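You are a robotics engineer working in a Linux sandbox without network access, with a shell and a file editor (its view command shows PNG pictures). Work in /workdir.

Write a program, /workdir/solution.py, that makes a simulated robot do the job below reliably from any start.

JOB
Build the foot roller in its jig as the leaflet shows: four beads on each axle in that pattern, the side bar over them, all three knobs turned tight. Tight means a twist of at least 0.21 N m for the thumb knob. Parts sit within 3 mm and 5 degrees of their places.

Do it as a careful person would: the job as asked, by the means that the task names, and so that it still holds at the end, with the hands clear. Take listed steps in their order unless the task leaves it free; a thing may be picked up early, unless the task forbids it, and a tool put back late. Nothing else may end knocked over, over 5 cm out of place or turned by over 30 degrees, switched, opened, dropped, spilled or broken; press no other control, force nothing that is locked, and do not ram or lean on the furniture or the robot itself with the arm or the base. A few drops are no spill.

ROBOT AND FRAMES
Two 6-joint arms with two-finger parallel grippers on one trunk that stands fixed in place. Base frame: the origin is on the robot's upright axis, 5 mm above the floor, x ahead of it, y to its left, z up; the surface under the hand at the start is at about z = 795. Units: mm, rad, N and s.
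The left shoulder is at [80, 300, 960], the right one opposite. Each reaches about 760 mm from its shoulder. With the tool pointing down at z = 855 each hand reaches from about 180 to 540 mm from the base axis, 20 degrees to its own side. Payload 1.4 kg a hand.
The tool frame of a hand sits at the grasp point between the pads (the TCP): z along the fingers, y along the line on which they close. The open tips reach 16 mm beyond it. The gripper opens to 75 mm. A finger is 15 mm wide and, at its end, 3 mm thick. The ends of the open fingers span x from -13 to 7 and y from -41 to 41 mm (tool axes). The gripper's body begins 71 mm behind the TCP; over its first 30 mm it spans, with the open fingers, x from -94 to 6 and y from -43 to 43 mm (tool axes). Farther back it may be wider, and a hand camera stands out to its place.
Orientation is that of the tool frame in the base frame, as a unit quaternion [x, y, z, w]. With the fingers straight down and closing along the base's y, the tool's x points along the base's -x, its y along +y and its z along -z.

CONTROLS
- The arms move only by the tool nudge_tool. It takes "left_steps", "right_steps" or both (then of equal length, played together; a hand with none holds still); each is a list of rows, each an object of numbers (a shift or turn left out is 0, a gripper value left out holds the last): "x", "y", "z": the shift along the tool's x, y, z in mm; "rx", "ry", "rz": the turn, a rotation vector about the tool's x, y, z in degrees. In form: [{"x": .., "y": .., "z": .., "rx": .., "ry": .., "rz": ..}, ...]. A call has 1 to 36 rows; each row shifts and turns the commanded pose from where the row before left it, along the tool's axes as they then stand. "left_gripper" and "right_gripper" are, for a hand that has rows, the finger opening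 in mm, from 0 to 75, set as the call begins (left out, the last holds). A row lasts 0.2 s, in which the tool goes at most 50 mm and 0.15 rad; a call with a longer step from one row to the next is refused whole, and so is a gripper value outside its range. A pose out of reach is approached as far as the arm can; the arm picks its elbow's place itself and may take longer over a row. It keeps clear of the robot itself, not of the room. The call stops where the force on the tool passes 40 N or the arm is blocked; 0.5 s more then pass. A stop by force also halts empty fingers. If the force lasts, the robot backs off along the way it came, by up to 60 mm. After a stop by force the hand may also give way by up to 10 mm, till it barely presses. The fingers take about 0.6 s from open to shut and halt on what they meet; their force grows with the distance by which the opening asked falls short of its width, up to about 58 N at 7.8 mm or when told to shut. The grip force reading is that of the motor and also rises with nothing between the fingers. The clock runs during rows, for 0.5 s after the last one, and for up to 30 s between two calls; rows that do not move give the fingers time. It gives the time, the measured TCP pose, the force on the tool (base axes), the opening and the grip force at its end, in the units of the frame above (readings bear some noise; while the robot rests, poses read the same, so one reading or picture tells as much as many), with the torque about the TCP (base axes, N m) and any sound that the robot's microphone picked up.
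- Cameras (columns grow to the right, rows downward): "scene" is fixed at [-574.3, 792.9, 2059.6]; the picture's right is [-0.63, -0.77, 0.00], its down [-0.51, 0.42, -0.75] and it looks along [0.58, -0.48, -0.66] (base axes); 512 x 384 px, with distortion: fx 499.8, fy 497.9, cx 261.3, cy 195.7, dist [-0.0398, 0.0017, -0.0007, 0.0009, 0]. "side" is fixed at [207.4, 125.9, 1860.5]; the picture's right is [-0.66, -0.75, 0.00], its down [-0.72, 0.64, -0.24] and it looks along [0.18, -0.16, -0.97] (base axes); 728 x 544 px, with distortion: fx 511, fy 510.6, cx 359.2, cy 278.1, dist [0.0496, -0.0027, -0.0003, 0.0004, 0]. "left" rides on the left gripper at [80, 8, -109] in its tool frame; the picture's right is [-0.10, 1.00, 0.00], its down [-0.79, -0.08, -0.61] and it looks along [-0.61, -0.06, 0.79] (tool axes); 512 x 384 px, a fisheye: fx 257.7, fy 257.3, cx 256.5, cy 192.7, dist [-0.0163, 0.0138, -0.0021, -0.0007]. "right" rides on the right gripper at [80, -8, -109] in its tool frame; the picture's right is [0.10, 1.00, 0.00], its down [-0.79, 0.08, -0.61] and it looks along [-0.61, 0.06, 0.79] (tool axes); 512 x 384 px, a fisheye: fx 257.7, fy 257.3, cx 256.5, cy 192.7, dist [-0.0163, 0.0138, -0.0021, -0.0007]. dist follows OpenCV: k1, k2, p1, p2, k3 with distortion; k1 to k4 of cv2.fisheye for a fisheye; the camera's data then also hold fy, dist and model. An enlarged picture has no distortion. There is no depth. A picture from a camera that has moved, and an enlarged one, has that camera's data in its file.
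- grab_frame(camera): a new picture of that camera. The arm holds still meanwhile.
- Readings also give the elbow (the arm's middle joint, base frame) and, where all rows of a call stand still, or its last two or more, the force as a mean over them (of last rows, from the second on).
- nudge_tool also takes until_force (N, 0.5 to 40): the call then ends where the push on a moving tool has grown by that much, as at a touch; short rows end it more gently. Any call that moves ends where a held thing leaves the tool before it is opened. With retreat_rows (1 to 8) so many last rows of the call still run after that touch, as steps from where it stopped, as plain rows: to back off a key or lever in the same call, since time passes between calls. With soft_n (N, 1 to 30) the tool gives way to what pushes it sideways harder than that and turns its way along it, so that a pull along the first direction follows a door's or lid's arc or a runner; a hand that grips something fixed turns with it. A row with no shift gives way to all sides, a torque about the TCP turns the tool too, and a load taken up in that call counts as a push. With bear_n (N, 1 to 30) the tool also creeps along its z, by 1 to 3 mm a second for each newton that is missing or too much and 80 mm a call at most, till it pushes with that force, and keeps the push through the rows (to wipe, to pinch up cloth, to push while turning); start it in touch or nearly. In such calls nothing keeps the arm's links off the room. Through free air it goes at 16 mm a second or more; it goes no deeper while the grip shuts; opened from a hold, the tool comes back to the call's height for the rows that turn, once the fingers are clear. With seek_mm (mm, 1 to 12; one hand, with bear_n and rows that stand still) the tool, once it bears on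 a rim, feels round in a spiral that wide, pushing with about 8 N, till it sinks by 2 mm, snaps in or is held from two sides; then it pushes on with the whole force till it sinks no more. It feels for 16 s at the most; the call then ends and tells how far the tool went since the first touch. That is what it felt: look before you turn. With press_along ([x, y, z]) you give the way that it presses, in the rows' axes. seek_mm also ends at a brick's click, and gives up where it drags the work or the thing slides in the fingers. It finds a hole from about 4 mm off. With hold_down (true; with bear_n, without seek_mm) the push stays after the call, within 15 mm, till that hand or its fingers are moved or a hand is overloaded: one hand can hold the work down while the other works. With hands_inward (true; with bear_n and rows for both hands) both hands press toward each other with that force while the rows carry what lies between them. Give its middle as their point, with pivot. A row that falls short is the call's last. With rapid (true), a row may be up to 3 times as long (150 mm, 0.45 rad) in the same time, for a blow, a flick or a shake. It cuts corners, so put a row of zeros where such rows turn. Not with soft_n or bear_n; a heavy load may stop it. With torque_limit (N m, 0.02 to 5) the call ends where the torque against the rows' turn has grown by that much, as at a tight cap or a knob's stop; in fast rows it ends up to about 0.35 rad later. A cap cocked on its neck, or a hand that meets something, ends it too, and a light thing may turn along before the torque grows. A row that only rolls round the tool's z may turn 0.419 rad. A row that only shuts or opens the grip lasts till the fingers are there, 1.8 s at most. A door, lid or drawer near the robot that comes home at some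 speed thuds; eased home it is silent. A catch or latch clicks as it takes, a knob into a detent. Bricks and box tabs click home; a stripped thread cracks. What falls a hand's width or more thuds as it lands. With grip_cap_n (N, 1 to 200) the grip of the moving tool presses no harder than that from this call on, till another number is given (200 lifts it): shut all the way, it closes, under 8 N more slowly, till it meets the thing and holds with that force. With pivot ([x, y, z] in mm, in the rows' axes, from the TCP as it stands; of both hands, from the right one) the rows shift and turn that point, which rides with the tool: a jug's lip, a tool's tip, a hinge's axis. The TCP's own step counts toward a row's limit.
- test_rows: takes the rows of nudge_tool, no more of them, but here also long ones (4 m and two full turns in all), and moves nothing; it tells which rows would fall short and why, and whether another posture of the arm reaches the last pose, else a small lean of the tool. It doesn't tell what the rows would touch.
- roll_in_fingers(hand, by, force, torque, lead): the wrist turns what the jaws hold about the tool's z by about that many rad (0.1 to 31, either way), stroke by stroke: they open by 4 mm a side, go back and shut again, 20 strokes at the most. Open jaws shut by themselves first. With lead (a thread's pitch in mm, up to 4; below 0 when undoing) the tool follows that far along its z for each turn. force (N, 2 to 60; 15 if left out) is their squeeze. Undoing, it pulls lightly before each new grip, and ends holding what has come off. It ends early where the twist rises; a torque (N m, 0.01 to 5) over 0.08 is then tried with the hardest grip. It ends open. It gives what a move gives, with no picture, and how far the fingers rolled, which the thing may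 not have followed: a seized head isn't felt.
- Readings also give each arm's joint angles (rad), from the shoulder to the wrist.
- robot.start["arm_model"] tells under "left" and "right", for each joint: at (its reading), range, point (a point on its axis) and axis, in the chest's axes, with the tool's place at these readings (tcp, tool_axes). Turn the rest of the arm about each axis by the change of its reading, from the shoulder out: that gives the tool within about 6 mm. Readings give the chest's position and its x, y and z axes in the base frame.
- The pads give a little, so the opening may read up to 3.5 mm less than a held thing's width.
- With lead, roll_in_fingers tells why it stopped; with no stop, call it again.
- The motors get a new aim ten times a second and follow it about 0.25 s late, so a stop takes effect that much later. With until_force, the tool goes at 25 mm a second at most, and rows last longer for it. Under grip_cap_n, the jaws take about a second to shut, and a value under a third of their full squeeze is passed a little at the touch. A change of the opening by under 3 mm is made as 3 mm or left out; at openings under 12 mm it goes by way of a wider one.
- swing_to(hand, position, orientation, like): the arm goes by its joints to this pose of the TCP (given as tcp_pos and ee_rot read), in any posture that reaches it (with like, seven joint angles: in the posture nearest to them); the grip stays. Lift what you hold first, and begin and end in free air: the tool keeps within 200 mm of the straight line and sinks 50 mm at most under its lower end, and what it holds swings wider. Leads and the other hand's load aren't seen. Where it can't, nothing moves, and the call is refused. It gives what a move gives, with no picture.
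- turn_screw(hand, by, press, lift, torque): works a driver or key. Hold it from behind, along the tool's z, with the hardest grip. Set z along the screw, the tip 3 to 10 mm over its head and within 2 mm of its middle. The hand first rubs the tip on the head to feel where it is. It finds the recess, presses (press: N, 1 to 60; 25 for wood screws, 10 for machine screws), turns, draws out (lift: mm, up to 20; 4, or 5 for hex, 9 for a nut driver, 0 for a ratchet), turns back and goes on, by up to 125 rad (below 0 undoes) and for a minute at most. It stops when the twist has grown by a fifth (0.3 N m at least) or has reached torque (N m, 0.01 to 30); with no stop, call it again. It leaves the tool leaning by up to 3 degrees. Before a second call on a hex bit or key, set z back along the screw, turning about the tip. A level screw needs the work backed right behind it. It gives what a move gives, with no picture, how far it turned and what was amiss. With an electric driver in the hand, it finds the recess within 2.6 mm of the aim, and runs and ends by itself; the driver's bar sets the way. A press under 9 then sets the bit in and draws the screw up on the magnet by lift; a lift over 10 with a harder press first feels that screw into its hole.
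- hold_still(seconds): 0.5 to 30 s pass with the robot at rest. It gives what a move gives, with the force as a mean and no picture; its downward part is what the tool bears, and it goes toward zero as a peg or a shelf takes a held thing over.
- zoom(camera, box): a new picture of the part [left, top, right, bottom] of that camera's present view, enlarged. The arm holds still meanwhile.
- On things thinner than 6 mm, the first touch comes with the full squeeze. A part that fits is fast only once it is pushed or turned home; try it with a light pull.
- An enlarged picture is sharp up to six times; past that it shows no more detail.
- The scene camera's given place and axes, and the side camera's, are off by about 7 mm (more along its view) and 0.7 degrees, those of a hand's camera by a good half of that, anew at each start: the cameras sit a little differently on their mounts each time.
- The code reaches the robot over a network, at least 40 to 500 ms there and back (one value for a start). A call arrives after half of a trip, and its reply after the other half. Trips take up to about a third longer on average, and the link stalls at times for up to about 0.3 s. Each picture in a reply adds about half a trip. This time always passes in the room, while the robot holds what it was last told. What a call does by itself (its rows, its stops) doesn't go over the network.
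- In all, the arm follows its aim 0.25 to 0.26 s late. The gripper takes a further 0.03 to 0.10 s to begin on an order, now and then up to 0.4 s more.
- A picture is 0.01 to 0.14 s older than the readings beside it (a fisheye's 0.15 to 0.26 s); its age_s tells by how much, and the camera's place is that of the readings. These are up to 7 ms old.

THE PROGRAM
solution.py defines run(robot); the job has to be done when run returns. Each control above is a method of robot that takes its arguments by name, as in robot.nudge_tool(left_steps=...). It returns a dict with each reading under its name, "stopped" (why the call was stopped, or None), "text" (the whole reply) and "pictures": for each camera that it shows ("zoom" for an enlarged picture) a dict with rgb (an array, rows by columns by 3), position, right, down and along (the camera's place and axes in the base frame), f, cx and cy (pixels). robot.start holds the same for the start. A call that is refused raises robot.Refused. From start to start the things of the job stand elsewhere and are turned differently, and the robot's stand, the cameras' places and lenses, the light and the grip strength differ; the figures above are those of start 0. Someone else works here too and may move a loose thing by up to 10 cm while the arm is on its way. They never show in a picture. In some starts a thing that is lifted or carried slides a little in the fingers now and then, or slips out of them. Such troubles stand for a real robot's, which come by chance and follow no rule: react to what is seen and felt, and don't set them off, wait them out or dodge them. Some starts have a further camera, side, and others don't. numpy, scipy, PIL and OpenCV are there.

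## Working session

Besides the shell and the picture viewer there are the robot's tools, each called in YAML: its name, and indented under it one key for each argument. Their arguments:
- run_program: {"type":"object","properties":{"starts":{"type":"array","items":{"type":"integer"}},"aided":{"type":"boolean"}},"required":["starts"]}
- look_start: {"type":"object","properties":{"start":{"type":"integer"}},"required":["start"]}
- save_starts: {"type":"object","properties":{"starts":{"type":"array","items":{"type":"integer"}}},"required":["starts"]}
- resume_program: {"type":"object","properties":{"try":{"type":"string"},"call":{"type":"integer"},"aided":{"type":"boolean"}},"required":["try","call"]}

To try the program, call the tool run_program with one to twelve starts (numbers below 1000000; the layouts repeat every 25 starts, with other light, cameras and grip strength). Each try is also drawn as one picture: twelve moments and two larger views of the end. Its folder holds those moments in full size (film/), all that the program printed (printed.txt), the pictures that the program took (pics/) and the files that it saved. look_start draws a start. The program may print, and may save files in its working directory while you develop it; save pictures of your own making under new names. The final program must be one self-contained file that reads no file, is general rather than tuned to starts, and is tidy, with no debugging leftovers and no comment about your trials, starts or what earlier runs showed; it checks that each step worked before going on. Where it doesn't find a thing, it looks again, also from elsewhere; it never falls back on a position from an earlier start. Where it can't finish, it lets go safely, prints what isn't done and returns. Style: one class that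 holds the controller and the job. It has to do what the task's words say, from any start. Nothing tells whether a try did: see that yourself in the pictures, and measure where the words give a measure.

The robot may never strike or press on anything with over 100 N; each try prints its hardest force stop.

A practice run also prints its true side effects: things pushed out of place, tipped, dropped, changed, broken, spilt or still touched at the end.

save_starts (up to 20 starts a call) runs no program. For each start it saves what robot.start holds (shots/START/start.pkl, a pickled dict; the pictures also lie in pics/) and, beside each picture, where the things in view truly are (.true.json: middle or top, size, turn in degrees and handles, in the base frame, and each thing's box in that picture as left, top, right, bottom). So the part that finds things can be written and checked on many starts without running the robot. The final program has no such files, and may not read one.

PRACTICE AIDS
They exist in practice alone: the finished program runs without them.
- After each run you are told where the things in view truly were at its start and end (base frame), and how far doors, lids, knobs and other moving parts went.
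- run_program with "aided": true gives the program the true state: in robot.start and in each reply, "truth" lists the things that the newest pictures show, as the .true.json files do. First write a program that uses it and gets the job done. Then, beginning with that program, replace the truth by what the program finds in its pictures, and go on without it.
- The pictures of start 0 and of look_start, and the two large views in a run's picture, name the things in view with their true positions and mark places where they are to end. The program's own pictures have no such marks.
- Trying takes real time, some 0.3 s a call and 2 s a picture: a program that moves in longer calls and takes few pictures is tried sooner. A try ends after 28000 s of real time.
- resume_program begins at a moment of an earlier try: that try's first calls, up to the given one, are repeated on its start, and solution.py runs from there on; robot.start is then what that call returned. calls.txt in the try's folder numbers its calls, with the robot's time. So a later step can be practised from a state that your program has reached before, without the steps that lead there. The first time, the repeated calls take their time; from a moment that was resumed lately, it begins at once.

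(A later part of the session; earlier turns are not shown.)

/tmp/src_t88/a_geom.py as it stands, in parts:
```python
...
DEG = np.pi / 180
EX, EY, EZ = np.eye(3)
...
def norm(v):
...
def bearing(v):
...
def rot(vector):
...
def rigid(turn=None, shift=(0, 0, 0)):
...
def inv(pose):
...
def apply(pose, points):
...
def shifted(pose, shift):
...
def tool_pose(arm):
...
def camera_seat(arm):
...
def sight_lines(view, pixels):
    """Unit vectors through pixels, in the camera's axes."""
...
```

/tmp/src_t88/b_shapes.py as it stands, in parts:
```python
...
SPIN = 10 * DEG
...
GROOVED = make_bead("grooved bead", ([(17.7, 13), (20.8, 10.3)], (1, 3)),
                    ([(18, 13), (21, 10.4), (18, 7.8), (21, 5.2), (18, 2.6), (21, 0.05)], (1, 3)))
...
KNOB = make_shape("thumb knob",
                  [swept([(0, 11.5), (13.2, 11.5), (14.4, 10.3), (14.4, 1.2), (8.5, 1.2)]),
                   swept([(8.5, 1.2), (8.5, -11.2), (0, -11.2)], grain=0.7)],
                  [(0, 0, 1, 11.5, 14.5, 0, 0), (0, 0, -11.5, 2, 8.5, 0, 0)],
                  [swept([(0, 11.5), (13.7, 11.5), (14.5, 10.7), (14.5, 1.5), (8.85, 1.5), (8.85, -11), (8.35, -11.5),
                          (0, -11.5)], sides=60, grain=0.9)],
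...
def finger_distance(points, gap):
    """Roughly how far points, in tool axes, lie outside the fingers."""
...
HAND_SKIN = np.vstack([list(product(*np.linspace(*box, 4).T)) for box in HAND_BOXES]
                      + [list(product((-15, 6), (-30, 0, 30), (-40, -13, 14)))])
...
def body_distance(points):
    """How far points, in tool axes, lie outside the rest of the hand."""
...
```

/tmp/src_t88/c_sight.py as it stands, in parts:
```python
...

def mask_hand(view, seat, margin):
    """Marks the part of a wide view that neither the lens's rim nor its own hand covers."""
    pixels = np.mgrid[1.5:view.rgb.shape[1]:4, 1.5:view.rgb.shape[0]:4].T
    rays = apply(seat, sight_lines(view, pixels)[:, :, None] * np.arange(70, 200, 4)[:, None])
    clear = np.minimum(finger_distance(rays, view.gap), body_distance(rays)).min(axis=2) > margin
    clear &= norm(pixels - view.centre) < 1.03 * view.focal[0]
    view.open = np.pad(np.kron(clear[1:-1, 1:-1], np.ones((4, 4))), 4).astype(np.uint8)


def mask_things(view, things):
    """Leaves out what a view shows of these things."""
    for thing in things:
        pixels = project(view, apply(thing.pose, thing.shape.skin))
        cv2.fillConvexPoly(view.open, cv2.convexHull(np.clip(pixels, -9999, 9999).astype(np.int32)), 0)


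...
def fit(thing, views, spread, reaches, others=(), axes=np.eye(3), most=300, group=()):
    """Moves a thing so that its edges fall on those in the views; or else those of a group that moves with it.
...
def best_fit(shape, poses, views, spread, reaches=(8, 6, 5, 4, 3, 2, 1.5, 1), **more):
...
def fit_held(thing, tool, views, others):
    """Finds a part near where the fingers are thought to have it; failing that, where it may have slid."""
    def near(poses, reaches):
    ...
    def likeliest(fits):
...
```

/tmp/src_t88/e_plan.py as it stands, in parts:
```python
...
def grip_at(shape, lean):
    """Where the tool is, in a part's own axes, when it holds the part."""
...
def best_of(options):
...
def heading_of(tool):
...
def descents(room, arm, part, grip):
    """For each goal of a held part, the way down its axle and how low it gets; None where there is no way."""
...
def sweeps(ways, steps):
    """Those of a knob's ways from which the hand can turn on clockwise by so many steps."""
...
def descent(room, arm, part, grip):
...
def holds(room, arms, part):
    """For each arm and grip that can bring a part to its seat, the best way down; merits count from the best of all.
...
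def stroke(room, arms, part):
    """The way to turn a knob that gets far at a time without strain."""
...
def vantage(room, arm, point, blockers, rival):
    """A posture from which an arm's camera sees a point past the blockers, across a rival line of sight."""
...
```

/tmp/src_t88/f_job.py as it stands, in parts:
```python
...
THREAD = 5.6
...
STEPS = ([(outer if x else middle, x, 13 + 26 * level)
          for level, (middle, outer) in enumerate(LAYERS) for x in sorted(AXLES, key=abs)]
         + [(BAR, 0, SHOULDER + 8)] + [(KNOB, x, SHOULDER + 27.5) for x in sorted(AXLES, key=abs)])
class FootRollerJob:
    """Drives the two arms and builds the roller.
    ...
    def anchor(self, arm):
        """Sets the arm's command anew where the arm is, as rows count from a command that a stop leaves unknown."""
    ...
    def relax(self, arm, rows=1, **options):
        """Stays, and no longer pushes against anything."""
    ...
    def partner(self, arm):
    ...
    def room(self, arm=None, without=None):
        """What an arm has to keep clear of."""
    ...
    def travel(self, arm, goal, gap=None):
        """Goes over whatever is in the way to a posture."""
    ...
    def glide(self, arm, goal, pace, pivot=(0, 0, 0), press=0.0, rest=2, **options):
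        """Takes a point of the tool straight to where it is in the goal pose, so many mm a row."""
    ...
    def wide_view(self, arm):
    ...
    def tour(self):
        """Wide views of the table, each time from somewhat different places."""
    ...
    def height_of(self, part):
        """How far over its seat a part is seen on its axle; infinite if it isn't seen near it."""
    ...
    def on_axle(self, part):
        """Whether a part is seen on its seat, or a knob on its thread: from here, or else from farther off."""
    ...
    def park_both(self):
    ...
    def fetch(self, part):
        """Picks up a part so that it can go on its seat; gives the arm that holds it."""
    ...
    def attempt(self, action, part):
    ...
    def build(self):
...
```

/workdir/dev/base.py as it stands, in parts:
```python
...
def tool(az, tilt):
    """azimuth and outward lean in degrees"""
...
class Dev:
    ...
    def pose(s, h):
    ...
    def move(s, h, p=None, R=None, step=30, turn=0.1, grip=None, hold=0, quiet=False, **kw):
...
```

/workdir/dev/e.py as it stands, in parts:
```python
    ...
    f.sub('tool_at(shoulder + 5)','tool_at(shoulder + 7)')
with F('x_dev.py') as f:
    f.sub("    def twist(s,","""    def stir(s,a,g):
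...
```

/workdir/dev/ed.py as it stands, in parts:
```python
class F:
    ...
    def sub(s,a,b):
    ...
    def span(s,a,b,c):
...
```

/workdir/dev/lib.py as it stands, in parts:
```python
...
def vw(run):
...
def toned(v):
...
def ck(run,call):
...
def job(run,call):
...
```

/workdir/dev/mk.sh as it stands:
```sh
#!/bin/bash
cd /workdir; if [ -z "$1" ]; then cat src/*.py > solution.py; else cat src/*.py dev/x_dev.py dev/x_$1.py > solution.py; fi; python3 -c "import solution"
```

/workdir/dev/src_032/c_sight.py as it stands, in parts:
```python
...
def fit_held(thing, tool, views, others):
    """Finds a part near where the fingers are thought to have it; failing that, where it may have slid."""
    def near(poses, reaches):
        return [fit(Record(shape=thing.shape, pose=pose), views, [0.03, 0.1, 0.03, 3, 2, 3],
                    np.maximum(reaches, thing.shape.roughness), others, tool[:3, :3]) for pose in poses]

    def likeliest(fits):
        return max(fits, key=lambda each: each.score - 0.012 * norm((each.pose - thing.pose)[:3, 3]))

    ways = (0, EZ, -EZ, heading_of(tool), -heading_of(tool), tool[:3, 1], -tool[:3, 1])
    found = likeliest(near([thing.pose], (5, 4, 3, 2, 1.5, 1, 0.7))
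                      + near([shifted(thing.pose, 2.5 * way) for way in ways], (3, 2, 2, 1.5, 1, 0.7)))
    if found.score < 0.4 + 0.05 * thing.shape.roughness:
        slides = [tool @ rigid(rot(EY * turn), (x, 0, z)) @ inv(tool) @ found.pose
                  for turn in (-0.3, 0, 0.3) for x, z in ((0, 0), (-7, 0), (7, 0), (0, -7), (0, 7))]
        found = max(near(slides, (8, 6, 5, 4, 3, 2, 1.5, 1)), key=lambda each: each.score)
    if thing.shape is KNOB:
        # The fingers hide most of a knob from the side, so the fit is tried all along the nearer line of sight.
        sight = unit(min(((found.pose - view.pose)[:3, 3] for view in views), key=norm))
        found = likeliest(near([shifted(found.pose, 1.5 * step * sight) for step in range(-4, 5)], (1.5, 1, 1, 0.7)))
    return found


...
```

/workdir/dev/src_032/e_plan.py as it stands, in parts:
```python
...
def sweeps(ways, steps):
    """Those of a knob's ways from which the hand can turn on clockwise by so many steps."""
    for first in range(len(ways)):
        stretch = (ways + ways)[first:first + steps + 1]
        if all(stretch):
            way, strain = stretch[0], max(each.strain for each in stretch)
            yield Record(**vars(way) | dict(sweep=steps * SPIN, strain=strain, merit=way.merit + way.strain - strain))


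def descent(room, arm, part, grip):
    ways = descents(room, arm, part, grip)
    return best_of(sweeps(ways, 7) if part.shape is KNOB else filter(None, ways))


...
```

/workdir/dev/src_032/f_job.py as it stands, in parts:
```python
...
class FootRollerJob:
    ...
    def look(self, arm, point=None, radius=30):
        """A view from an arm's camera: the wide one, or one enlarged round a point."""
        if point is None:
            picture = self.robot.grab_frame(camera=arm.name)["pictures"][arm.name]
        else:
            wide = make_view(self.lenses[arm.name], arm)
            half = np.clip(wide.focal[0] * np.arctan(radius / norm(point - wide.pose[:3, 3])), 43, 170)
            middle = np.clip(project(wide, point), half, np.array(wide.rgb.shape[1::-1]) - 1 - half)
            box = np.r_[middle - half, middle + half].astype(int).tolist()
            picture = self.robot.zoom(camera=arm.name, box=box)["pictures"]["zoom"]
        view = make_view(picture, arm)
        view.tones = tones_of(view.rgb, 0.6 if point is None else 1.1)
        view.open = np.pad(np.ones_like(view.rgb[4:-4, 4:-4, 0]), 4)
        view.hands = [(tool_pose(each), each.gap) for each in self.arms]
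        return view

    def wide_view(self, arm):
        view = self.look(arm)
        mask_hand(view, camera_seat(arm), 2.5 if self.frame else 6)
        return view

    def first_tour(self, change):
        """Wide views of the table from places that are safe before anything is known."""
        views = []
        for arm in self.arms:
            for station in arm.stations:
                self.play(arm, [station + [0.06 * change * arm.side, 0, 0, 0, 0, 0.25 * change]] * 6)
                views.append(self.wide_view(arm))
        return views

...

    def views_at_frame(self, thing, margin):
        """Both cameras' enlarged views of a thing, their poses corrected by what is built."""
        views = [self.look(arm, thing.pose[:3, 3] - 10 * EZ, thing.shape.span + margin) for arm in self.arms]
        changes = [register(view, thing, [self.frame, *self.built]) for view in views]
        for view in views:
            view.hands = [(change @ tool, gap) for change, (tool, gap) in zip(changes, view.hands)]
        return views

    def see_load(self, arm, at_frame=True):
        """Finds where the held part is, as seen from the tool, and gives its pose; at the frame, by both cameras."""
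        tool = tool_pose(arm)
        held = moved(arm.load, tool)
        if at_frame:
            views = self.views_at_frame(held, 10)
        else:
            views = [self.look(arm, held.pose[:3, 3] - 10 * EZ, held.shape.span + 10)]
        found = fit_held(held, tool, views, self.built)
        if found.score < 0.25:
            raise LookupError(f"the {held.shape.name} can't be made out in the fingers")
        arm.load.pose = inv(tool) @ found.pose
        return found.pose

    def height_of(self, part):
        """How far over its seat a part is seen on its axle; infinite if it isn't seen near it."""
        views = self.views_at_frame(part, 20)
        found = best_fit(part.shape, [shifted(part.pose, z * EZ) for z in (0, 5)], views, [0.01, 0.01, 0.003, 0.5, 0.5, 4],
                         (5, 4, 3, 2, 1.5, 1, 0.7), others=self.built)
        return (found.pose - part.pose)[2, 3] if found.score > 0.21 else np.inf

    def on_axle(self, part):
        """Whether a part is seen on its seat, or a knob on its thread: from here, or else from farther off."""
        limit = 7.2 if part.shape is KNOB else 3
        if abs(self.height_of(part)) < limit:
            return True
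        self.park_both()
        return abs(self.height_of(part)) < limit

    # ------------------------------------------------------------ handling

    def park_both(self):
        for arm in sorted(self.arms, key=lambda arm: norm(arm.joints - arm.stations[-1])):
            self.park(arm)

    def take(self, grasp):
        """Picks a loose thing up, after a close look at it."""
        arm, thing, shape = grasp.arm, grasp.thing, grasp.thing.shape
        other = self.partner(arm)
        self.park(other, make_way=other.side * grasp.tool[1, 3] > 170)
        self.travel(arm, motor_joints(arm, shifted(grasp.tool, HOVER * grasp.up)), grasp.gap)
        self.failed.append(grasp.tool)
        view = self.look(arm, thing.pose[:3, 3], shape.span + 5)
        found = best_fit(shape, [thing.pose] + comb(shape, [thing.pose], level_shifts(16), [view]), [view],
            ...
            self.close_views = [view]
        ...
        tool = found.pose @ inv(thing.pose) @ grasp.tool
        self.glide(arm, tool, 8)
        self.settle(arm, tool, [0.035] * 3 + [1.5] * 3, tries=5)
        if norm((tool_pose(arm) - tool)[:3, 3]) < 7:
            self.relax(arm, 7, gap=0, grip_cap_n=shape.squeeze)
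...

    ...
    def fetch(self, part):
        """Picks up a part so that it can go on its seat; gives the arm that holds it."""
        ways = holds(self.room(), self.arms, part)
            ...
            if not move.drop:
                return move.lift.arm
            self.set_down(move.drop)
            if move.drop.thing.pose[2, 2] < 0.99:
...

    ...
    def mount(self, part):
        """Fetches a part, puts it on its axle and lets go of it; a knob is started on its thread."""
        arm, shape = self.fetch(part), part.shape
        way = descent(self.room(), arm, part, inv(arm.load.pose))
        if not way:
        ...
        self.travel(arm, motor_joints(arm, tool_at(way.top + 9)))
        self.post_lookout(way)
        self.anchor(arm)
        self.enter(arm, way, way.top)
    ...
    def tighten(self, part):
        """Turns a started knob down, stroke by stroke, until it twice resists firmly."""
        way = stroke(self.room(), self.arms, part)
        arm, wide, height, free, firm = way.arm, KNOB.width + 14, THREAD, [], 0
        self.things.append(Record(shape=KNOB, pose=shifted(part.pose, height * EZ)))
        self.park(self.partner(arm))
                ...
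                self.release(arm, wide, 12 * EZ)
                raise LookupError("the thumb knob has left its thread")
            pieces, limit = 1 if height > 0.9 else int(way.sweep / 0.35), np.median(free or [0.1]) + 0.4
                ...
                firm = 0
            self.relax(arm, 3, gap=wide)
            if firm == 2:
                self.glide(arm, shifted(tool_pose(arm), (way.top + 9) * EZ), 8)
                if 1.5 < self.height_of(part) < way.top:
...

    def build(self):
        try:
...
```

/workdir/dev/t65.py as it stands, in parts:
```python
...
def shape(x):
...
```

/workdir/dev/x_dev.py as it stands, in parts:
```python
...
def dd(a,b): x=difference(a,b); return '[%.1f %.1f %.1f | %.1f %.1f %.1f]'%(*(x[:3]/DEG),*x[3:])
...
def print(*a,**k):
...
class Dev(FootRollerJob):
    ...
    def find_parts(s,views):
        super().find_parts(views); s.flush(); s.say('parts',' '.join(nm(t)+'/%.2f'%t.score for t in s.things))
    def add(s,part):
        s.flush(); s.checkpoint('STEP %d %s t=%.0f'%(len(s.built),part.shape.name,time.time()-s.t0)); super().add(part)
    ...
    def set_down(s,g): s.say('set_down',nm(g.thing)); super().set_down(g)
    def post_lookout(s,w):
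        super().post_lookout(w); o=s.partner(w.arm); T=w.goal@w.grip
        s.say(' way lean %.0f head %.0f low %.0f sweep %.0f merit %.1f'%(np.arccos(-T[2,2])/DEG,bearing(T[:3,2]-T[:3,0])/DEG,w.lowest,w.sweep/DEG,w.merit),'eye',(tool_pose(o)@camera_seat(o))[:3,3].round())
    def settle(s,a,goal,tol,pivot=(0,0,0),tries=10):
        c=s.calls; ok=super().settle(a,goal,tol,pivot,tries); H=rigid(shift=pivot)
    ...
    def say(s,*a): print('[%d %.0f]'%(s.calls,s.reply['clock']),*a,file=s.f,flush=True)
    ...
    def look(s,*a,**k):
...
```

```bash
cd /workdir/dev && export OMP_NUM_THREADS=1 && cat ed.py && cat t76.py && cat > e1.py <<'E'
from ed import F
with F('c') as f:
    f.span('def mask_hand(', 'def mask_things(', '''def mask_hand(view, seat, margin):
    """Marks the part of a view that neither the lens's rim nor its own hand covers."""
    lines = sight_lines(view, np.mgrid[1.5:view.rgb.shape[1]:4, 1.5:view.rgb.shape[0]:4].T)
    rays = apply(seat, lines[:, :, None] * np.arange(70, 200, 4)[:, None])
    clear = (np.minimum(finger_distance(rays, view.gap), body_distance(rays)).min(axis=2) > margin) & (lines[..., 2] > 0.51)
    view.open = cv2.resize(np.pad(np.uint8(clear[1:-1, 1:-1]), 1), view.rgb.shape[1::-1], interpolation=cv2.INTER_NEAREST)


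''')
E
python3 e1.py; sed -n 18,32p ../src/c_sight.py; python3 - <<'E'
from lib import *
V=vw('032_start98'); v=toned(V[1098]); print(v.rgb.shape); v=toned(V[1140]) if 1140 in V else toned([x for x in V.values() if x.tag=='tour'][-1]); o=v.open.copy()
J=job('032_start98',1200); a=J.arms[v.hand=='right']; mask_hand(v,camera_seat(a),2.5); print(o.sum(),v.open.sum(),(o>v.open).sum())
print(sight_lines(v,v.centre+[1.03*v.focal[0],0]))
E
```

```text
class F:
    def __init__(s,n):
        import glob; s.p=glob.glob('/workdir/src/%s_*.py'%n)[0] if len(n)==1 else '/workdir/dev/'+n; s.t=open(s.p).read()
    def __enter__(s): return s
    def __exit__(s,e,*a):
        if not e: open(s.p,'w').write(s.t)
    def sub(s,a,b):
        assert a in s.t,a; s.t=s.t.replace(a,b)
    def span(s,a,b,c):
        i=s.t.index(a); j=s.t.index(b,i+1) if b else len(s.t); s.t=s.t[:i]+c+s.t[j:]
from lib import *
import re
R={}
for run in sorted(os.listdir('/workdir/runs')):
    if run[:3] not in sys.argv[1:] or not os.path.exists(f'/workdir/runs/{run}/views.pkl'): continue
    L=open(f'/workdir/runs/{run}/log.txt').read().split('\n'); V=vw(run)
    for i,l in enumerate(L):
        m=re.search(r'fit@(\d+) (take|height_of) (\S+)',l)
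        if not m: continue
        c=int(m[1]); v=toned(Record(**vars(V[c]))); S=v.fits[0].shape; K=ck(run,c)
        if m[2]=='take':
            f=best_fit(S,[v.start]+comb(S,[v.start],level_shifts(16),[v]),[v],[0.02, 0.02, 0.03, 4, 4, 1.5], (8, 6, 5, 4, 3, 2, 2),others=v.others); ok=' gap ' in L[i+1] or 'left the' in L[i+1]
        else:
            vs=[v,toned(Record(**vars(V[c+1])))]; S_,x,z=STEPS[len(K.built)]; pose=K.frame.pose@rigid(shift=(x,0,z))
            if not hasattr(v,'raw'): continue
            f=best_fit(S,[shifted(pose,z*EZ) for z in (0,5)],vs,[0.01, 0.01, 0.003, 0.5, 0.5, 4],(5, 4, 3, 2, 1.5, 1, 0.7),others=K.built); ok=float(m[3])>.21
        R.setdefault((m[2],S.name,ok),[]).append((round(float(f.score),2),float(m[3]),run[:3]+'s'+run[9:],c,round(float(norm((f.pose-v.fits[0].pose)[:3,3])),1)))
for k in sorted(R):
    r=sorted(R[k]); print(k,len(r),'med',r[len(r)//2][:2],r[:4] if k[2] else r[-9:],'moved',[x for x in r if x[4]>1.5 and k[2]][:6])
    return logs @ np.float32([[0.3, 1.5, 0], [0.5, -1.5, 1.5], [0.2, 0, -1.5]])


def mask_hand(view, seat, margin):
    """Marks the part of a view that neither the lens's rim nor its own hand covers."""
    lines = sight_lines(view, np.mgrid[1.5:view.rgb.shape[1]:4, 1.5:view.rgb.shape[0]:4].T)
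    rays = apply(seat, lines[:, :, None] * np.arange(70, 200, 4)[:, None])
    clear = (np.minimum(finger_distance(rays, view.gap), body_distance(rays)).min(axis=2) > margin) & (lines[..., 2] > 0.51)
    view.open = cv2.resize(np.pad(np.uint8(clear[1:-1, 1:-1]), 1), view.rgb.shape[1::-1], interpolation=cv2.INTER_NEAREST)


def mask_things(view, things):
    """Leaves out what a view shows of these things."""
    for thing in things:
        pixels = project(view, apply(thing.pose, thing.shape.skin))
(512, 512, 3)
139792 139744 48
[0.86 0.   0.51]
```

```bash
cd /workdir/dev && export OMP_NUM_THREADS=1 && cat > t89.py <<'E'
from lib import *
import re
R={}
for run in sorted(os.listdir('/workdir/runs')):
    if run[:3] not in sys.argv[1:] or not os.path.exists(f'/workdir/runs/{run}/views.pkl'): continue
    L=open(f'/workdir/runs/{run}/log.txt').read().split('\n'); V=vw(run)
    for i,l in enumerate(L):
        m=re.search(r'fit@(\d+) (height_of) (\S+)',l)
        if not m: continue
        c=int(m[1]); K=ck(run,c); vs=[toned(Record(**vars(V[c+k]))) for k in (0,1)]; S,x,z=STEPS[len(K.built)]; pose=K.frame.pose@rigid(shift=(x,0,z))
        if float(m[3])>.42: continue
        for v,a in zip(vs,K.arms):
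            if norm((v.pose-pose)[:3,3])>220: mask_hand(v,camera_seat(a),2.5)
        f=best_fit(S,[shifted(pose,z*EZ) for z in (0,5)],vs,[0.01, 0.01, 0.003, 0.5, 0.5, 4],(5, 4, 3, 2, 1.5, 1, 0.7),others=K.built); ok=float(m[3])>.21
        R.setdefault((S.name,ok),[]).append('%.2f/%.0f(%s) %s:%d z%.0f'%(f.score,f.support,m[3],run[9:],c,(f.pose-pose)[2,3]))
for k in sorted(R):
    r=sorted(R[k]); print(k,len(r),'med',r[len(r)//2],'|',', '.join(r[:10] if k[1] else r[-14:]))
E
timeout 570 python3 t89.py 032; cat o1.txt o2.txt | wc -l
```

```text
('grooved bead', False) 22 med 0.11/33(0.08) 78:296 z5 | 0.06/21(0.07) 83:178 z-3, 0.07/22(0.07) 83:176 z-3, 0.11/14(0.09) 95:178 z5, 0.11/33(0.08) 78:296 z5, 0.11/34(0.08) 78:298 z5, 0.11/49(0.10) 77:291 z-3, 0.11/50(0.11) 77:289 z-3, 0.12/17(0.09) 95:180 z-0, 0.13/25(0.10) 80:281 z-5, 0.13/25(0.10) 80:283 z5, 0.15/25(0.09) 78:180 z-0, 0.16/26(0.09) 78:178 z-0, 0.20/40(0.12) 95:820 z1, 0.21/43(0.12) 95:822 z1
('grooved bead', True) 30 med 0.39/165(0.39) 94:429 z0 | 0.33/138(0.33) 91:140 z1, 0.33/141(0.33) 94:171 z1, 0.34/142(0.34) 95:169 z1, 0.35/145(0.35) 91:175 z1, 0.36/148(0.36) 87:143 z1, 0.37/151(0.37) 76:166 z1, 0.37/152(0.37) 80:135 z1, 0.37/152(0.37) 90:170 z1, 0.37/156(0.37) 83:307 z1, 0.37/157(0.38) 80:167 z1
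('knobbly bead', False) 8 med 0.15/48(0.14) 94:438 z-2 | 0.12/43(0.11) 94:221 z0, 0.12/44(0.11) 94:223 z0, 0.14/44(0.13) 78:481 z-4, 0.14/44(0.14) 78:483 z-4, 0.15/48(0.14) 94:438 z-2, 0.15/49(0.15) 94:440 z-2, 0.20/63(0.17) 77:591 z-2, 0.21/65(0.18) 77:589 z-2
('knobbly bead', True) 48 med 0.34/161(0.35) 90:341 z0 | 0.28/130(0.27) 91:352 z0, 0.28/132(0.28) 76:382 z0, 0.29/137(0.29) 76:344 z0, 0.30/139(0.30) 76:233 z0, 0.30/144(0.30) 94:603 z-0, 0.31/141(0.31) 95:450 z0, 0.31/144(0.31) 78:464 z1, 0.31/146(0.31) 90:376 z0, 0.31/148(0.32) 77:558 z-0, 0.32/144(0.32) 77:720 z0
('side bar', False) 2 med 0.16/44(0.16) 94:732 z8 | 0.15/40(0.15) 94:730 z7, 0.16/44(0.16) 94:732 z8
('side bar', True) 4 med 0.41/140(0.41) 80:655 z-1 | 0.37/128(0.37) 87:643 z0, 0.40/143(0.40) 91:753 z0, 0.41/140(0.41) 80:655 z-1, 0.41/147(0.42) 78:849 z-0
('smooth bead', False) 2 med 0.00/0(0.10) 91:396 z0 | 0.00/0(0.09) 91:398 z0, 0.00/0(0.10) 91:396 z0
('smooth bead', True) 3 med 0.39/96(0.39) 98:101 z1 | 0.39/117(0.40) 94:99 z0, 0.39/96(0.39) 98:101 z1, 0.41/131(0.41) 83:99 z1
('thumb knob', False) 12 med 0.00/0(0.13) 98:709 z0 | 0.00/0(0.06) 80:813 z0, 0.00/0(0.07) 80:815 z0, 0.00/0(0.09) 98:1457 z0, 0.00/0(0.10) 98:1455 z0, 0.00/0(0.11) 98:1349 z0, 0.00/0(0.11) 98:1351 z0, 0.00/0(0.13) 98:709 z0, 0.00/0(0.14) 98:707 z0, 0.00/0(0.15) 90:808 z0, 0.00/0(0.16) 90:806 z0, 0.00/0(0.18) 98:1236 z0, 0.00/0(0.18) 98:1238 z0
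('thumb knob', True) 67 med 0.60/71(0.32) 79:553 z4 | 0.00/0(0.26) 98:1563 z0, 0.29/67(0.28) 76:835 z6, 0.33/78(0.34) 95:1155 z6, 0.35/81(0.35) 90:672 z6, 0.36/52(0.34) 77:1268 z0, 0.41/93(0.41) 95:1030 z5, 0.46/51(0.42) 80:1079 z-1, 0.51/61(0.34) 79:711 z2, 0.52/53(0.32) 98:700 z-1, 0.52/61(0.32) 87:1073 z4
6
```

```bash
cd /workdir/dev && export OMP_NUM_THREADS=1 && cat > e1.py <<'E'
from ed import F
with F('c') as f:
    f.sub('''        found = max(near(slides, (8, 6, 5, 4, 3, 2, 1.5, 1)), key=lambda each: each.score)
''','''        slides += [shifted(thing.pose, -drop * EZ) for drop in (11, 18)]
        found = max(near(slides, (8, 6, 5, 4, 3, 2, 1.5, 1)), key=lambda each: each.score)
''')
with F('e') as f:
    f.sub('''            yield Record(**vars(way) | dict(sweep=steps * SPIN, strain=strain, merit=way.merit + way.strain - strain))
''','''            merit = way.merit + way.strain - strain + 5 * steps
            yield Record(**vars(way) | dict(sweep=steps * SPIN, strain=strain, merit=merit))
''')
    f.sub('''    return best_of(sweeps(ways, 7) if part.shape is KNOB else filter(None, ways))''','''    return best_of([*sweeps(ways, 7), *sweeps(ways, 5)] if part.shape is KNOB else filter(None, ways))''')
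with F('f') as f:
    f.span('''        view.open = np.pad(np.ones_like''','''    def first_tour''','''        view.open = np.pad(np.ones_like(view.rgb[4:-4, 4:-4, 0]), 4)
        view.hands = [(tool_pose(each), each.gap) for each in self.arms]
        if point is None or norm(point - view.pose[:3, 3]) > 260:
            mask_hand(view, camera_seat(arm), 2.5 if self.frame else 6)
        return view

''')
    f.sub('self.wide_view(arm)','self.look(arm)')
    f.span('''    def post_lookout''','''    def views_at_frame''','''    def post(self, arm, point, tools):
        """Brings a hand's camera to where it sees a point from the side, past the other hand in these poses."""
        post = vantage(self.room(arm), arm, point, np.vstack([apply(tool, HAND_SKIN) for tool in tools]),
                       heading_of(tools[0]))
        self.travel(arm, arm.stations[-1] if post is None else post)

''')
    f.sub('found.score > 0.21','found.score > 0.24')
    f.span('''    def on_axle''','''    # ------------------------------------------------------------ handling''','''    def on_axle(self, part, expected):
        """Whether a part is seen on its seat, or a knob on its thread; in doubt, both cameras take a better look."""
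        limit = 7.2 if part.shape is KNOB else 3
        if expected and abs(self.height_of(part)) < limit:
            return True
        self.park_both()
        for arm in self.arms:
            self.post(arm, part.pose[:3, 3], [tool_pose(self.partner(arm))])
        return abs(self.height_of(part)) < limit

''')
    f.sub('''        self.glide(arm, tool, 8)
        self.settle(arm, tool, [0.035] * 3 + [1.5] * 3, tries=5)
''','''        self.glide(arm, shifted(tool, 4 * grasp.up), 8)
        self.settle(arm, tool, [0.035] * 3 + [1.5] * 3, tries=6)
''')
    f.sub('''        """Picks up a part so that it can go on its seat; gives the arm that holds it."""''','''        """Picks up a part so that it can go on its seat."""''')
    f.sub('''                return move.lift.arm
''','''                return
''')
    f.sub('''        """Fetches a part, puts it on its axle and lets go of it; a knob is started on its thread."""
        arm, shape = self.fetch(part), part.shape
''','''        """Puts the held part on its axle and lets go of it; a knob is started on its thread."""
        arm, shape = next(arm for arm in self.arms if arm.load), part.shape
''')
    f.sub('''        self.post_lookout(way)
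''','''        self.post(self.partner(arm), apply(way.goal, (way.top / 2 - 8) * EZ),
                  [shifted(way.goal, height * EZ) @ rigid(rot(-EZ * turn)) @ way.grip
                   for height in (way.top, way.lowest) for turn in np.arange(0, way.sweep + 0.3, 0.4)])
''')
    f.sub('''        way = stroke(self.room(), self.arms, part)
        arm, wide, height, free, firm = way.arm, KNOB.width + 14, THREAD, [], 0
''','''        way, height = stroke(self.room(), self.arms, part), min(self.height_of(part), THREAD)
        arm, wide, free, firm = way.arm, KNOB.width + 14, [], 0
''')
    f.sub('''            self.relax(arm, 3, gap=wide)
''','''            self.relax(arm, 3, gap=wide)
            self.anchor(arm)
''')
    f.sub('"the thumb knob has left its thread"','"the fingers missed the thumb knob on its thread"')
    f.span('''    def add(''','''    def build''','''    def finish(self, part, expected):
        """Makes sure that a part is on its axle, and turns a knob tight; tells whether that is done."""
        for again in range(3):
            if not self.on_axle(part, expected and not again):
                return False
            if part.shape is not KNOB or self.attempt(self.tighten, part):
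                return True
        return False

    def add(self, part):
        """Does one step of the leaflet."""
        brought = False
        for _ in range(8):
            held = self.attempt(self.fetch, part)
            brought |= held
            if brought and self.finish(part, held and self.attempt(self.mount, part)):
                self.built.append(part)
                return
            self.find_parts(self.tour())
        raise RuntimeError(f"the {part.shape.name} could not be put in its place")

''')
with F('x_dev.py') as f:
    f.span('    def post_lookout','    def settle','''    def post(s,o,p,tools):
        super().post(o,p,tools); T=tools[0]
        s.say(' way lean %.0f head %.0f'%(np.arccos(-T[2,2])/DEG,bearing(T[:3,2]-T[:3,0])/DEG),len(tools),'eye',(tool_pose(o)@camera_seat(o))[:3,3].round())
''')
E
python3 e1.py; cat > t90.py <<'E'
from lib import *
run='032_start83'; V=vw(run); v=toned(V[148]); K=ck(run,148); a=K.arms[0]; tool=v.hands[0][0]
f=fit_held(Record(shape=GROOVED,pose=v.start),tool,[v],[]); print(f.score,dd(f.pose,v.start))
run='032_start80'; J=job(run,800); a=J.arms[1]; S,x,z=STEPS[len(J.built)]; part=Record(shape=S,pose=J.frame.pose@rigid(shift=(x,0,z)))
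for w in holds(J.room(),J.arms,part): print(w.arm.name,round(np.arccos(-w.grip[2,2])/DEG),round(w.sweep/DEG),round(w.merit,1),round(w.strain,1))
v=vw(run)[804]; g=inv(v.fits[0].pose)@v.hands[1][0]; w=descent(J.room(),a,part,g); print(w and w.sweep/DEG, ''.join('x' if w else '.' for w in descents(J.room(),a,part,g)), g[:3,3], grip_at(KNOB,35)[:3,3])
E
python3 t90.py;  cat o1.txt o2.txt | wc -l
```

```text
0.48190353731147156 [5.2 20.9 -0.1 | 6.3 -1.5 6.0]
left 55 50 -17.2 4.6
left 60 50 -17.8 4.1
right 35 70 -0.4 4.4
right 40 70 0.0 4.0
right 45 70 -0.3 3.9
right 50 70 -1.5 4.4
right 55 70 -1.8 3.4
right 60 70 -2.9 3.6
right 65 70 -3.7 3.2
70.0 ....xxxxxxxx........................ [-2.41 -0.06  7.95] [-2.87  0.   10.1 ]
6
```

```bash
cd /workdir/dev && export OMP_NUM_THREADS=1 && cat o1.txt o2.txt; ps aux | grep t88 | head -3; free -m | head -2; cat > t90.py <<'E'
from lib import *
run='032_start83'; V=vw(run); v=toned(V[148]); K=ck(run,148); a=K.arms[0]; tool=v.hands[0][0]
for d in (0,5,8,11,14,18,22):
  for h in (0,6,12):
    f=fit(Record(shape=GROOVED,pose=shifted(v.start,-d*EZ+h*heading_of(tool))),[v],[0.03, 0.1, 0.03, 3, 2, 3],(8, 6, 5, 4, 3, 2, 1.5, 1),(),tool[:3,:3]); print(d,h,'%.2f %.0f'%(f.score,f.support),dd(f.pose,v.start))
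E
python3 t90.py
```

```text
031_start52 513
031_start52 738
031_start54 933
031_start56 349
031_start53 935
031_start55 598
031_start58 809
agent    11863  0.0  0.0   4320  2612 ?        S    15:43   0:00 grep t88
               total        used        free      shared  buff/cache   available
Mem:            3984         911        2197          13        1159        3073
0 0 0.25 39 [-0.9 -1.9 -0.0 | -2.6 -2.0 0.7]
0 6 0.34 43 [0.3 2.1 0.0 | 4.4 -0.8 0.9]
0 12 0.28 39 [0.1 -0.9 0.0 | 10.9 -2.3 -0.4]
5 0 0.36 58 [0.1 0.9 0.0 | 3.1 -0.5 -8.9]
5 6 0.19 34 [-1.7 -8.5 0.0 | 6.2 -3.6 -6.7]
5 12 0.19 32 [-0.7 -7.3 0.1 | 13.6 -2.4 -5.9]
8 0 0.33 49 [3.2 6.5 -0.2 | -3.2 1.8 -11.0]
8 6 0.39 58 [2.8 3.8 -0.1 | 9.8 -1.6 -12.1]
8 12 0.42 65 [2.5 3.4 -0.1 | 10.7 -1.9 -12.3]
11 0 0.41 74 [0.5 2.2 0.0 | 1.9 -0.3 -13.8]
11 6 0.37 44 [1.8 6.5 -0.1 | 9.2 -2.0 -12.4]
11 12 0.37 49 [1.6 5.8 -0.0 | 11.4 -2.7 -13.1]
14 0 0.45 75 [0.8 6.1 0.1 | -3.4 1.0 -15.8]
14 6 0.30 50 [1.4 2.6 -0.0 | 5.6 -1.2 -14.3]
14 12 0.43 66 [0.7 7.1 0.1 | 9.6 -3.5 -16.6]
18 0 0.45 77 [0.7 4.1 0.0 | -0.3 0.2 -17.0]
18 6 0.64 121 [-0.7 0.8 0.0 | 1.2 -0.1 -18.2]
18 12 0.45 60 [2.4 9.1 -0.0 | 10.4 -2.3 -17.3]
22 0 0.74 145 [-0.7 0.8 0.0 | 0.7 -0.0 -18.0]
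22 6 0.72 137 [-0.7 0.8 0.0 | 0.9 -0.1 -18.1]
22 12 0.51 97 [-0.6 0.6 0.0 | 3.6 -0.9 -18.7]
```

```bash
cd /workdir/dev && export OMP_NUM_THREADS=1 && cat > e1.py <<'E'
from ed import F
with F('c') as f:
    f.sub('''        slides += [shifted(thing.pose, -drop * EZ) for drop in (11, 18)]
        found = max(near(slides, (8, 6, 5, 4, 3, 2, 1.5, 1)), key=lambda each: each.score)
''','''        sags = [shifted(thing.pose, -depth * EZ) for depth in range(5, 24, 3)]
        found = max([found] + near(slides, (8, 6, 5, 4, 3, 2, 1.5, 1)) + near(sags), key=lambda each: each.score)
''')
    f.sub('def near(poses, reaches):','def near(poses, reaches=(3, 2, 2, 1.5, 1, 0.7)):')
    f.sub('''for way in ways], (3, 2, 2, 1.5, 1, 0.7)))''','''for way in ways]))''')
E
python3 e1.py; cat > t90.py <<'E'
from lib import *
run='032_start83'; V=vw(run); v=toned(V[148]); K=ck(run,148); a=K.arms[0]; tool=v.hands[0][0]
f=fit_held(Record(shape=GROOVED,pose=v.start),tool,[v],[]); print(f.score,dd(f.pose,v.start))
E
python3 t90.py; grep -h "see_load" ../runs/032_*/log.txt | awk '{print $5}' | sort -n | awk '{a[NR]=$1} END{print NR, a[1],a[2],a[5],a[10],a[20],a[50],a[100],a[int(NR/2)]}'; grep -E "see_load 0\.[0-3]" ../runs/032_*/log.txt | cut -c16-170 | head -30;  cat x_k.py x_m.py
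```

```text
0.6938945120043334 [-0.7 0.8 0.0 | 0.7 0.0 -18.0]
977 0.23 0.29 0.34 0.36 0.41 0.44 0.47 0.60
rt76/log.txt:[158 350]   fit@157 see_load 0.35 [0.1 -0.4 0.0 | 0.9 0.9 -0.2] [ 62.7  -1.4 124.4] [ 0.6 -0.  -1.6  0.7 -0.8 -0.3]
rt78/log.txt:[1114 2347]   fit@1114 see_load 0.37 [-6.4 0.8 -0.1 | 1.9 -2.5 -9.1]
rt79/log.txt:[122 266]   fit@121 see_load 0.36 [1.5 -1.3 -0.1 | -0.4 0.2 1.2] [-59.3   0.1 134.4] [ 0.5  0.2  0.6  0.2 -0.7 -0.4]
rt80/log.txt:[1089 2526]   fit@1089 see_load 0.34 [0.5 -14.7 -0.5 | 0.4 0.7 2.9]
rt83/log.txt:[155 297]   fit@154 see_load 0.23 [-8.7 -8.2 -0.2 | -3.6 5.2 1.3] [ 65.7  -3.7 171.6] [-0.1  0.4  0.2  0.4 -0.6  0.1]
rt83/log.txt:[634 1237]   fit@633 see_load 0.34 [0.9 0.4 -0.7 | 0.2 -0.7 -1.4] [  1.3   2.  146. ] [ 1.3 -0.6  0.4  0.2 -0.2 -0.5]
rt83/log.txt:[646 1250]   fit@645 see_load 0.37 [0.4 -0.0 -0.5 | -1.3 -0.6 -0.5] [ -0.2   1.1 140.9] [ 1.4 -0.2  0.3 -0.  -0.2 -0.4]
rt83/log.txt:[809 1660]   fit@809 see_load 0.33 [-1.3 0.4 -0.0 | -0.6 -0.2 2.1]
rt90/log.txt:[127 240]   fit@126 see_load 0.36 [3.5 -1.5 0.0 | 0.3 0.3 -0.0] [-59.2   0.4 124.1] [ 1.2  0.3  0.8  0.2  0.4 -1.2]
rt91/log.txt:[123 248]   fit@122 see_load 0.39 [2.6 -3.1 -0.1 | -0.6 0.7 1.0] [-58.1  -0.4 135.6] [ 0.7  0.1  0.3  0.5  0.1 -0.1]
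rt91/log.txt:[133 261]   fit@132 see_load 0.37 [0.1 0.1 -0.1 | -0.9 0.7 0.7] [-59.1   0.4 117.1] [ 0.3  0.4  0.5  0.3 -0.1 -0.5]
rt91/log.txt:[136 264]   fit@135 see_load 0.35 [2.8 0.5 -0.0 | 2.8 0.5 0.7] [-59.8  -0.4 108.7] [ 0.6  0.4  0.1  1.  -0.4 -0.3]
rt94/log.txt:[715 1647]   fit@715 see_load 0.29 [6.0 -0.9 -1.7 | -0.1 -1.5 -11.5]
rt95/log.txt:[1283 3152]   fit@1283 see_load 0.32 [0.6 3.2 0.2 | -0.8 -0.6 0.4]
def skip(s,part):
    h=s.height_of(part); part.pose=shifted(part.pose,(h if h<8 else 5.6)*EZ)
Dev.tighten=skip
def main(d):
    d.build(); d.say('END t=%.0f'%(time.time()-d.t0))
def skip(s,part):
    h=s.height_of(part); part.pose=shifted(part.pose,(h if h<8 else 5.6)*EZ)
Dev.tighten=skip
def line_up(s,arm,goal,rounds):
    z=apply(inv(s.frame.pose),goal[:3,3])[2]
    if (z<130 or arm.load.shape is BAR) and s.biased!=len(s.built) and len(s.built)%2==0:
        s.biased=len(s.built); goal=shifted(goal,2.5*rot(EZ*s.rng.uniform(0,7))[:,0]); s.say('  BIAS')
    FootRollerJob.line_up(s,arm,goal,rounds)
Dev.line_up=line_up
def fetch(s,part):
    arm=FootRollerJob.fetch(s,part)
    if len(s.built) in s.drops:
        s.drops.remove(len(s.built)); T=tool_pose(arm)
        if part.shape is BAR: s.glide(arm,stepped(T,np.r_[0,0,s.rng.uniform(-.3,.3),s.rng.uniform(-25,5),s.rng.uniform(-40,40),10]),8)
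        else:
            for a in np.arange(s.rng.uniform(60,85),0,-5):
                G=stepped(T,np.r_[T[:3,1]*a*DEG,0,0,-10 if part.shape is not KNOB else 10])
                if posture_for(arm,G) is not None and clearance(s.room(arm),arm,posture_for(arm,G),60)>8: s.travel(arm,posture_for(arm,G)); break
            s.say('DROP tilt',a)
        arm.load=None; s.relax(arm,4,gap=70); raise LookupError('test drop')
    return arm
Dev.fetch=fetch
def main(d):
    d.rng=np.random.default_rng(int(key_of(d.robot.start),16)); d.biased=-1
    d.drops=[int(d.rng.choice([8,9,11])),15]+([12] if d.rng.uniform()<.35 else [])
    d.build(); d.say('END t=%.0f'%(time.time()-d.t0))
```

```bash
cd /workdir/dev && export OMP_NUM_THREADS=1 && python3 mv.py 3 330 032s80:1089 032s83:809 032s95:1283 032s78:1114 032s94:715 032s91:135 2>&1 | tail -1; cat > x_n.py <<'E'
def skip(s,part):
    h=s.height_of(part); part.pose=shifted(part.pose,(h if h<8 else 5.6)*EZ)
Dev.tighten=skip
def fetch(s,part):
    if len(s.built) in s.tests: s.say('ABSENT',part.shape.name,s.on_axle(part,False))
    FootRollerJob.fetch(s,part)
Dev.fetch=fetch
def finish(s,part,expected):
    if expected and len(s.built) in s.tests: s.say('PRESENT',part.shape.name,s.on_axle(part,False))
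    return FootRollerJob.finish(s,part,expected)
Dev.finish=finish
def main(d):
    d.tests=range(16)
    d.build(); d.say('END t=%.0f'%(time.time()-d.t0))
E
./mk.sh n
```

```text
(no output)
```

View /workdir/v/a.png

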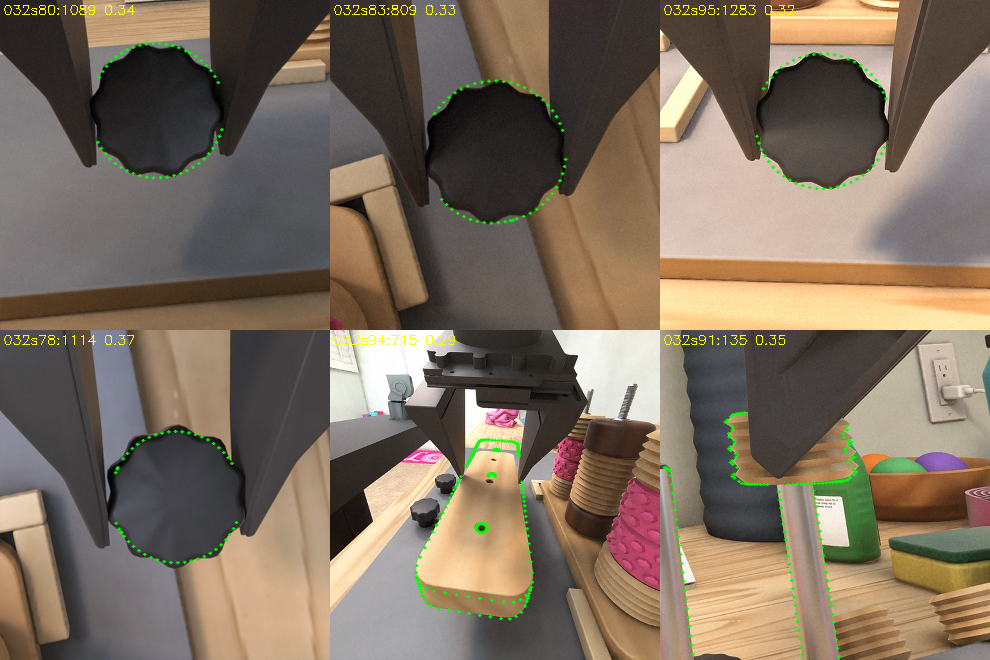

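```bash
cd /workdir/dev && export OMP_NUM_THREADS=1 && cat > e1.py <<'E'
from ed import F
with F('c') as f:
    f.sub('''        found = max([found] + near(slides, (8, 6, 5, 4, 3, 2, 1.5, 1)) + near(sags), key=lambda each: each.score)
''','''        found = likeliest([found] + near(slides, (8, 6, 5, 4, 3, 2, 1.5, 1)) + near(sags), 0.007)
''')
    f.sub('def likeliest(fits):','def likeliest(fits, doubt_per_mm=0.012):')
    f.sub('each.score - 0.012 * norm','each.score - doubt_per_mm * norm')
E
python3 e1.py; cat > t90.py <<'E'
from lib import *
for run,c in (('83',148),('80',1089),('83',809),('95',1283),('78',1114),('94',715)):
    run='032_start'+run; v=toned(vw(run)[c]); tool=v.hands[v.hand=='right'][0]
    f=fit_held(Record(shape=v.fits[0].shape,pose=v.start),tool,[v],[]); print(run,c,'%.2f'%f.score,dd(f.pose,v.start))
E
python3 t90.py; ./mk.sh n
```

```text
032_start83 148 0.69 [-0.7 0.8 0.0 | 0.7 0.0 -18.0]
032_start80 1089 0.31 [-0.2 -0.6 -0.3 | -1.0 0.9 1.3]
032_start83 809 0.29 [3.3 -0.5 0.2 | -0.7 0.3 3.1]
032_start95 1283 0.27 [0.6 3.0 0.1 | 0.1 -0.6 -0.0]
032_start78 1114 0.39 [1.7 -0.3 0.0 | 2.4 -1.7 -10.5]
032_start94 715 0.77 [-0.1 0.4 -0.4 | -1.7 -1.0 -18.9]
```

```bash
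cd /workdir/dev && export OMP_NUM_THREADS=1 && cat > e1.py <<'E'
from ed import F
with F('f') as f:
    f.span('''        if found.score < 0.25:
            raise LookupError(f"the {held''','''    def height_of''','''        if found.score > (0.25 if at_frame else 0.41):
            arm.load.pose = inv(tool) @ found.pose
        elif at_frame:
            raise LookupError(f"the {held.shape.name} can't be made out in the fingers")
        return tool @ arm.load.pose

''')
E
python3 e1.py; ./mk.sh n; cat o1.txt o2.txt | wc -l
```

```text
8
```

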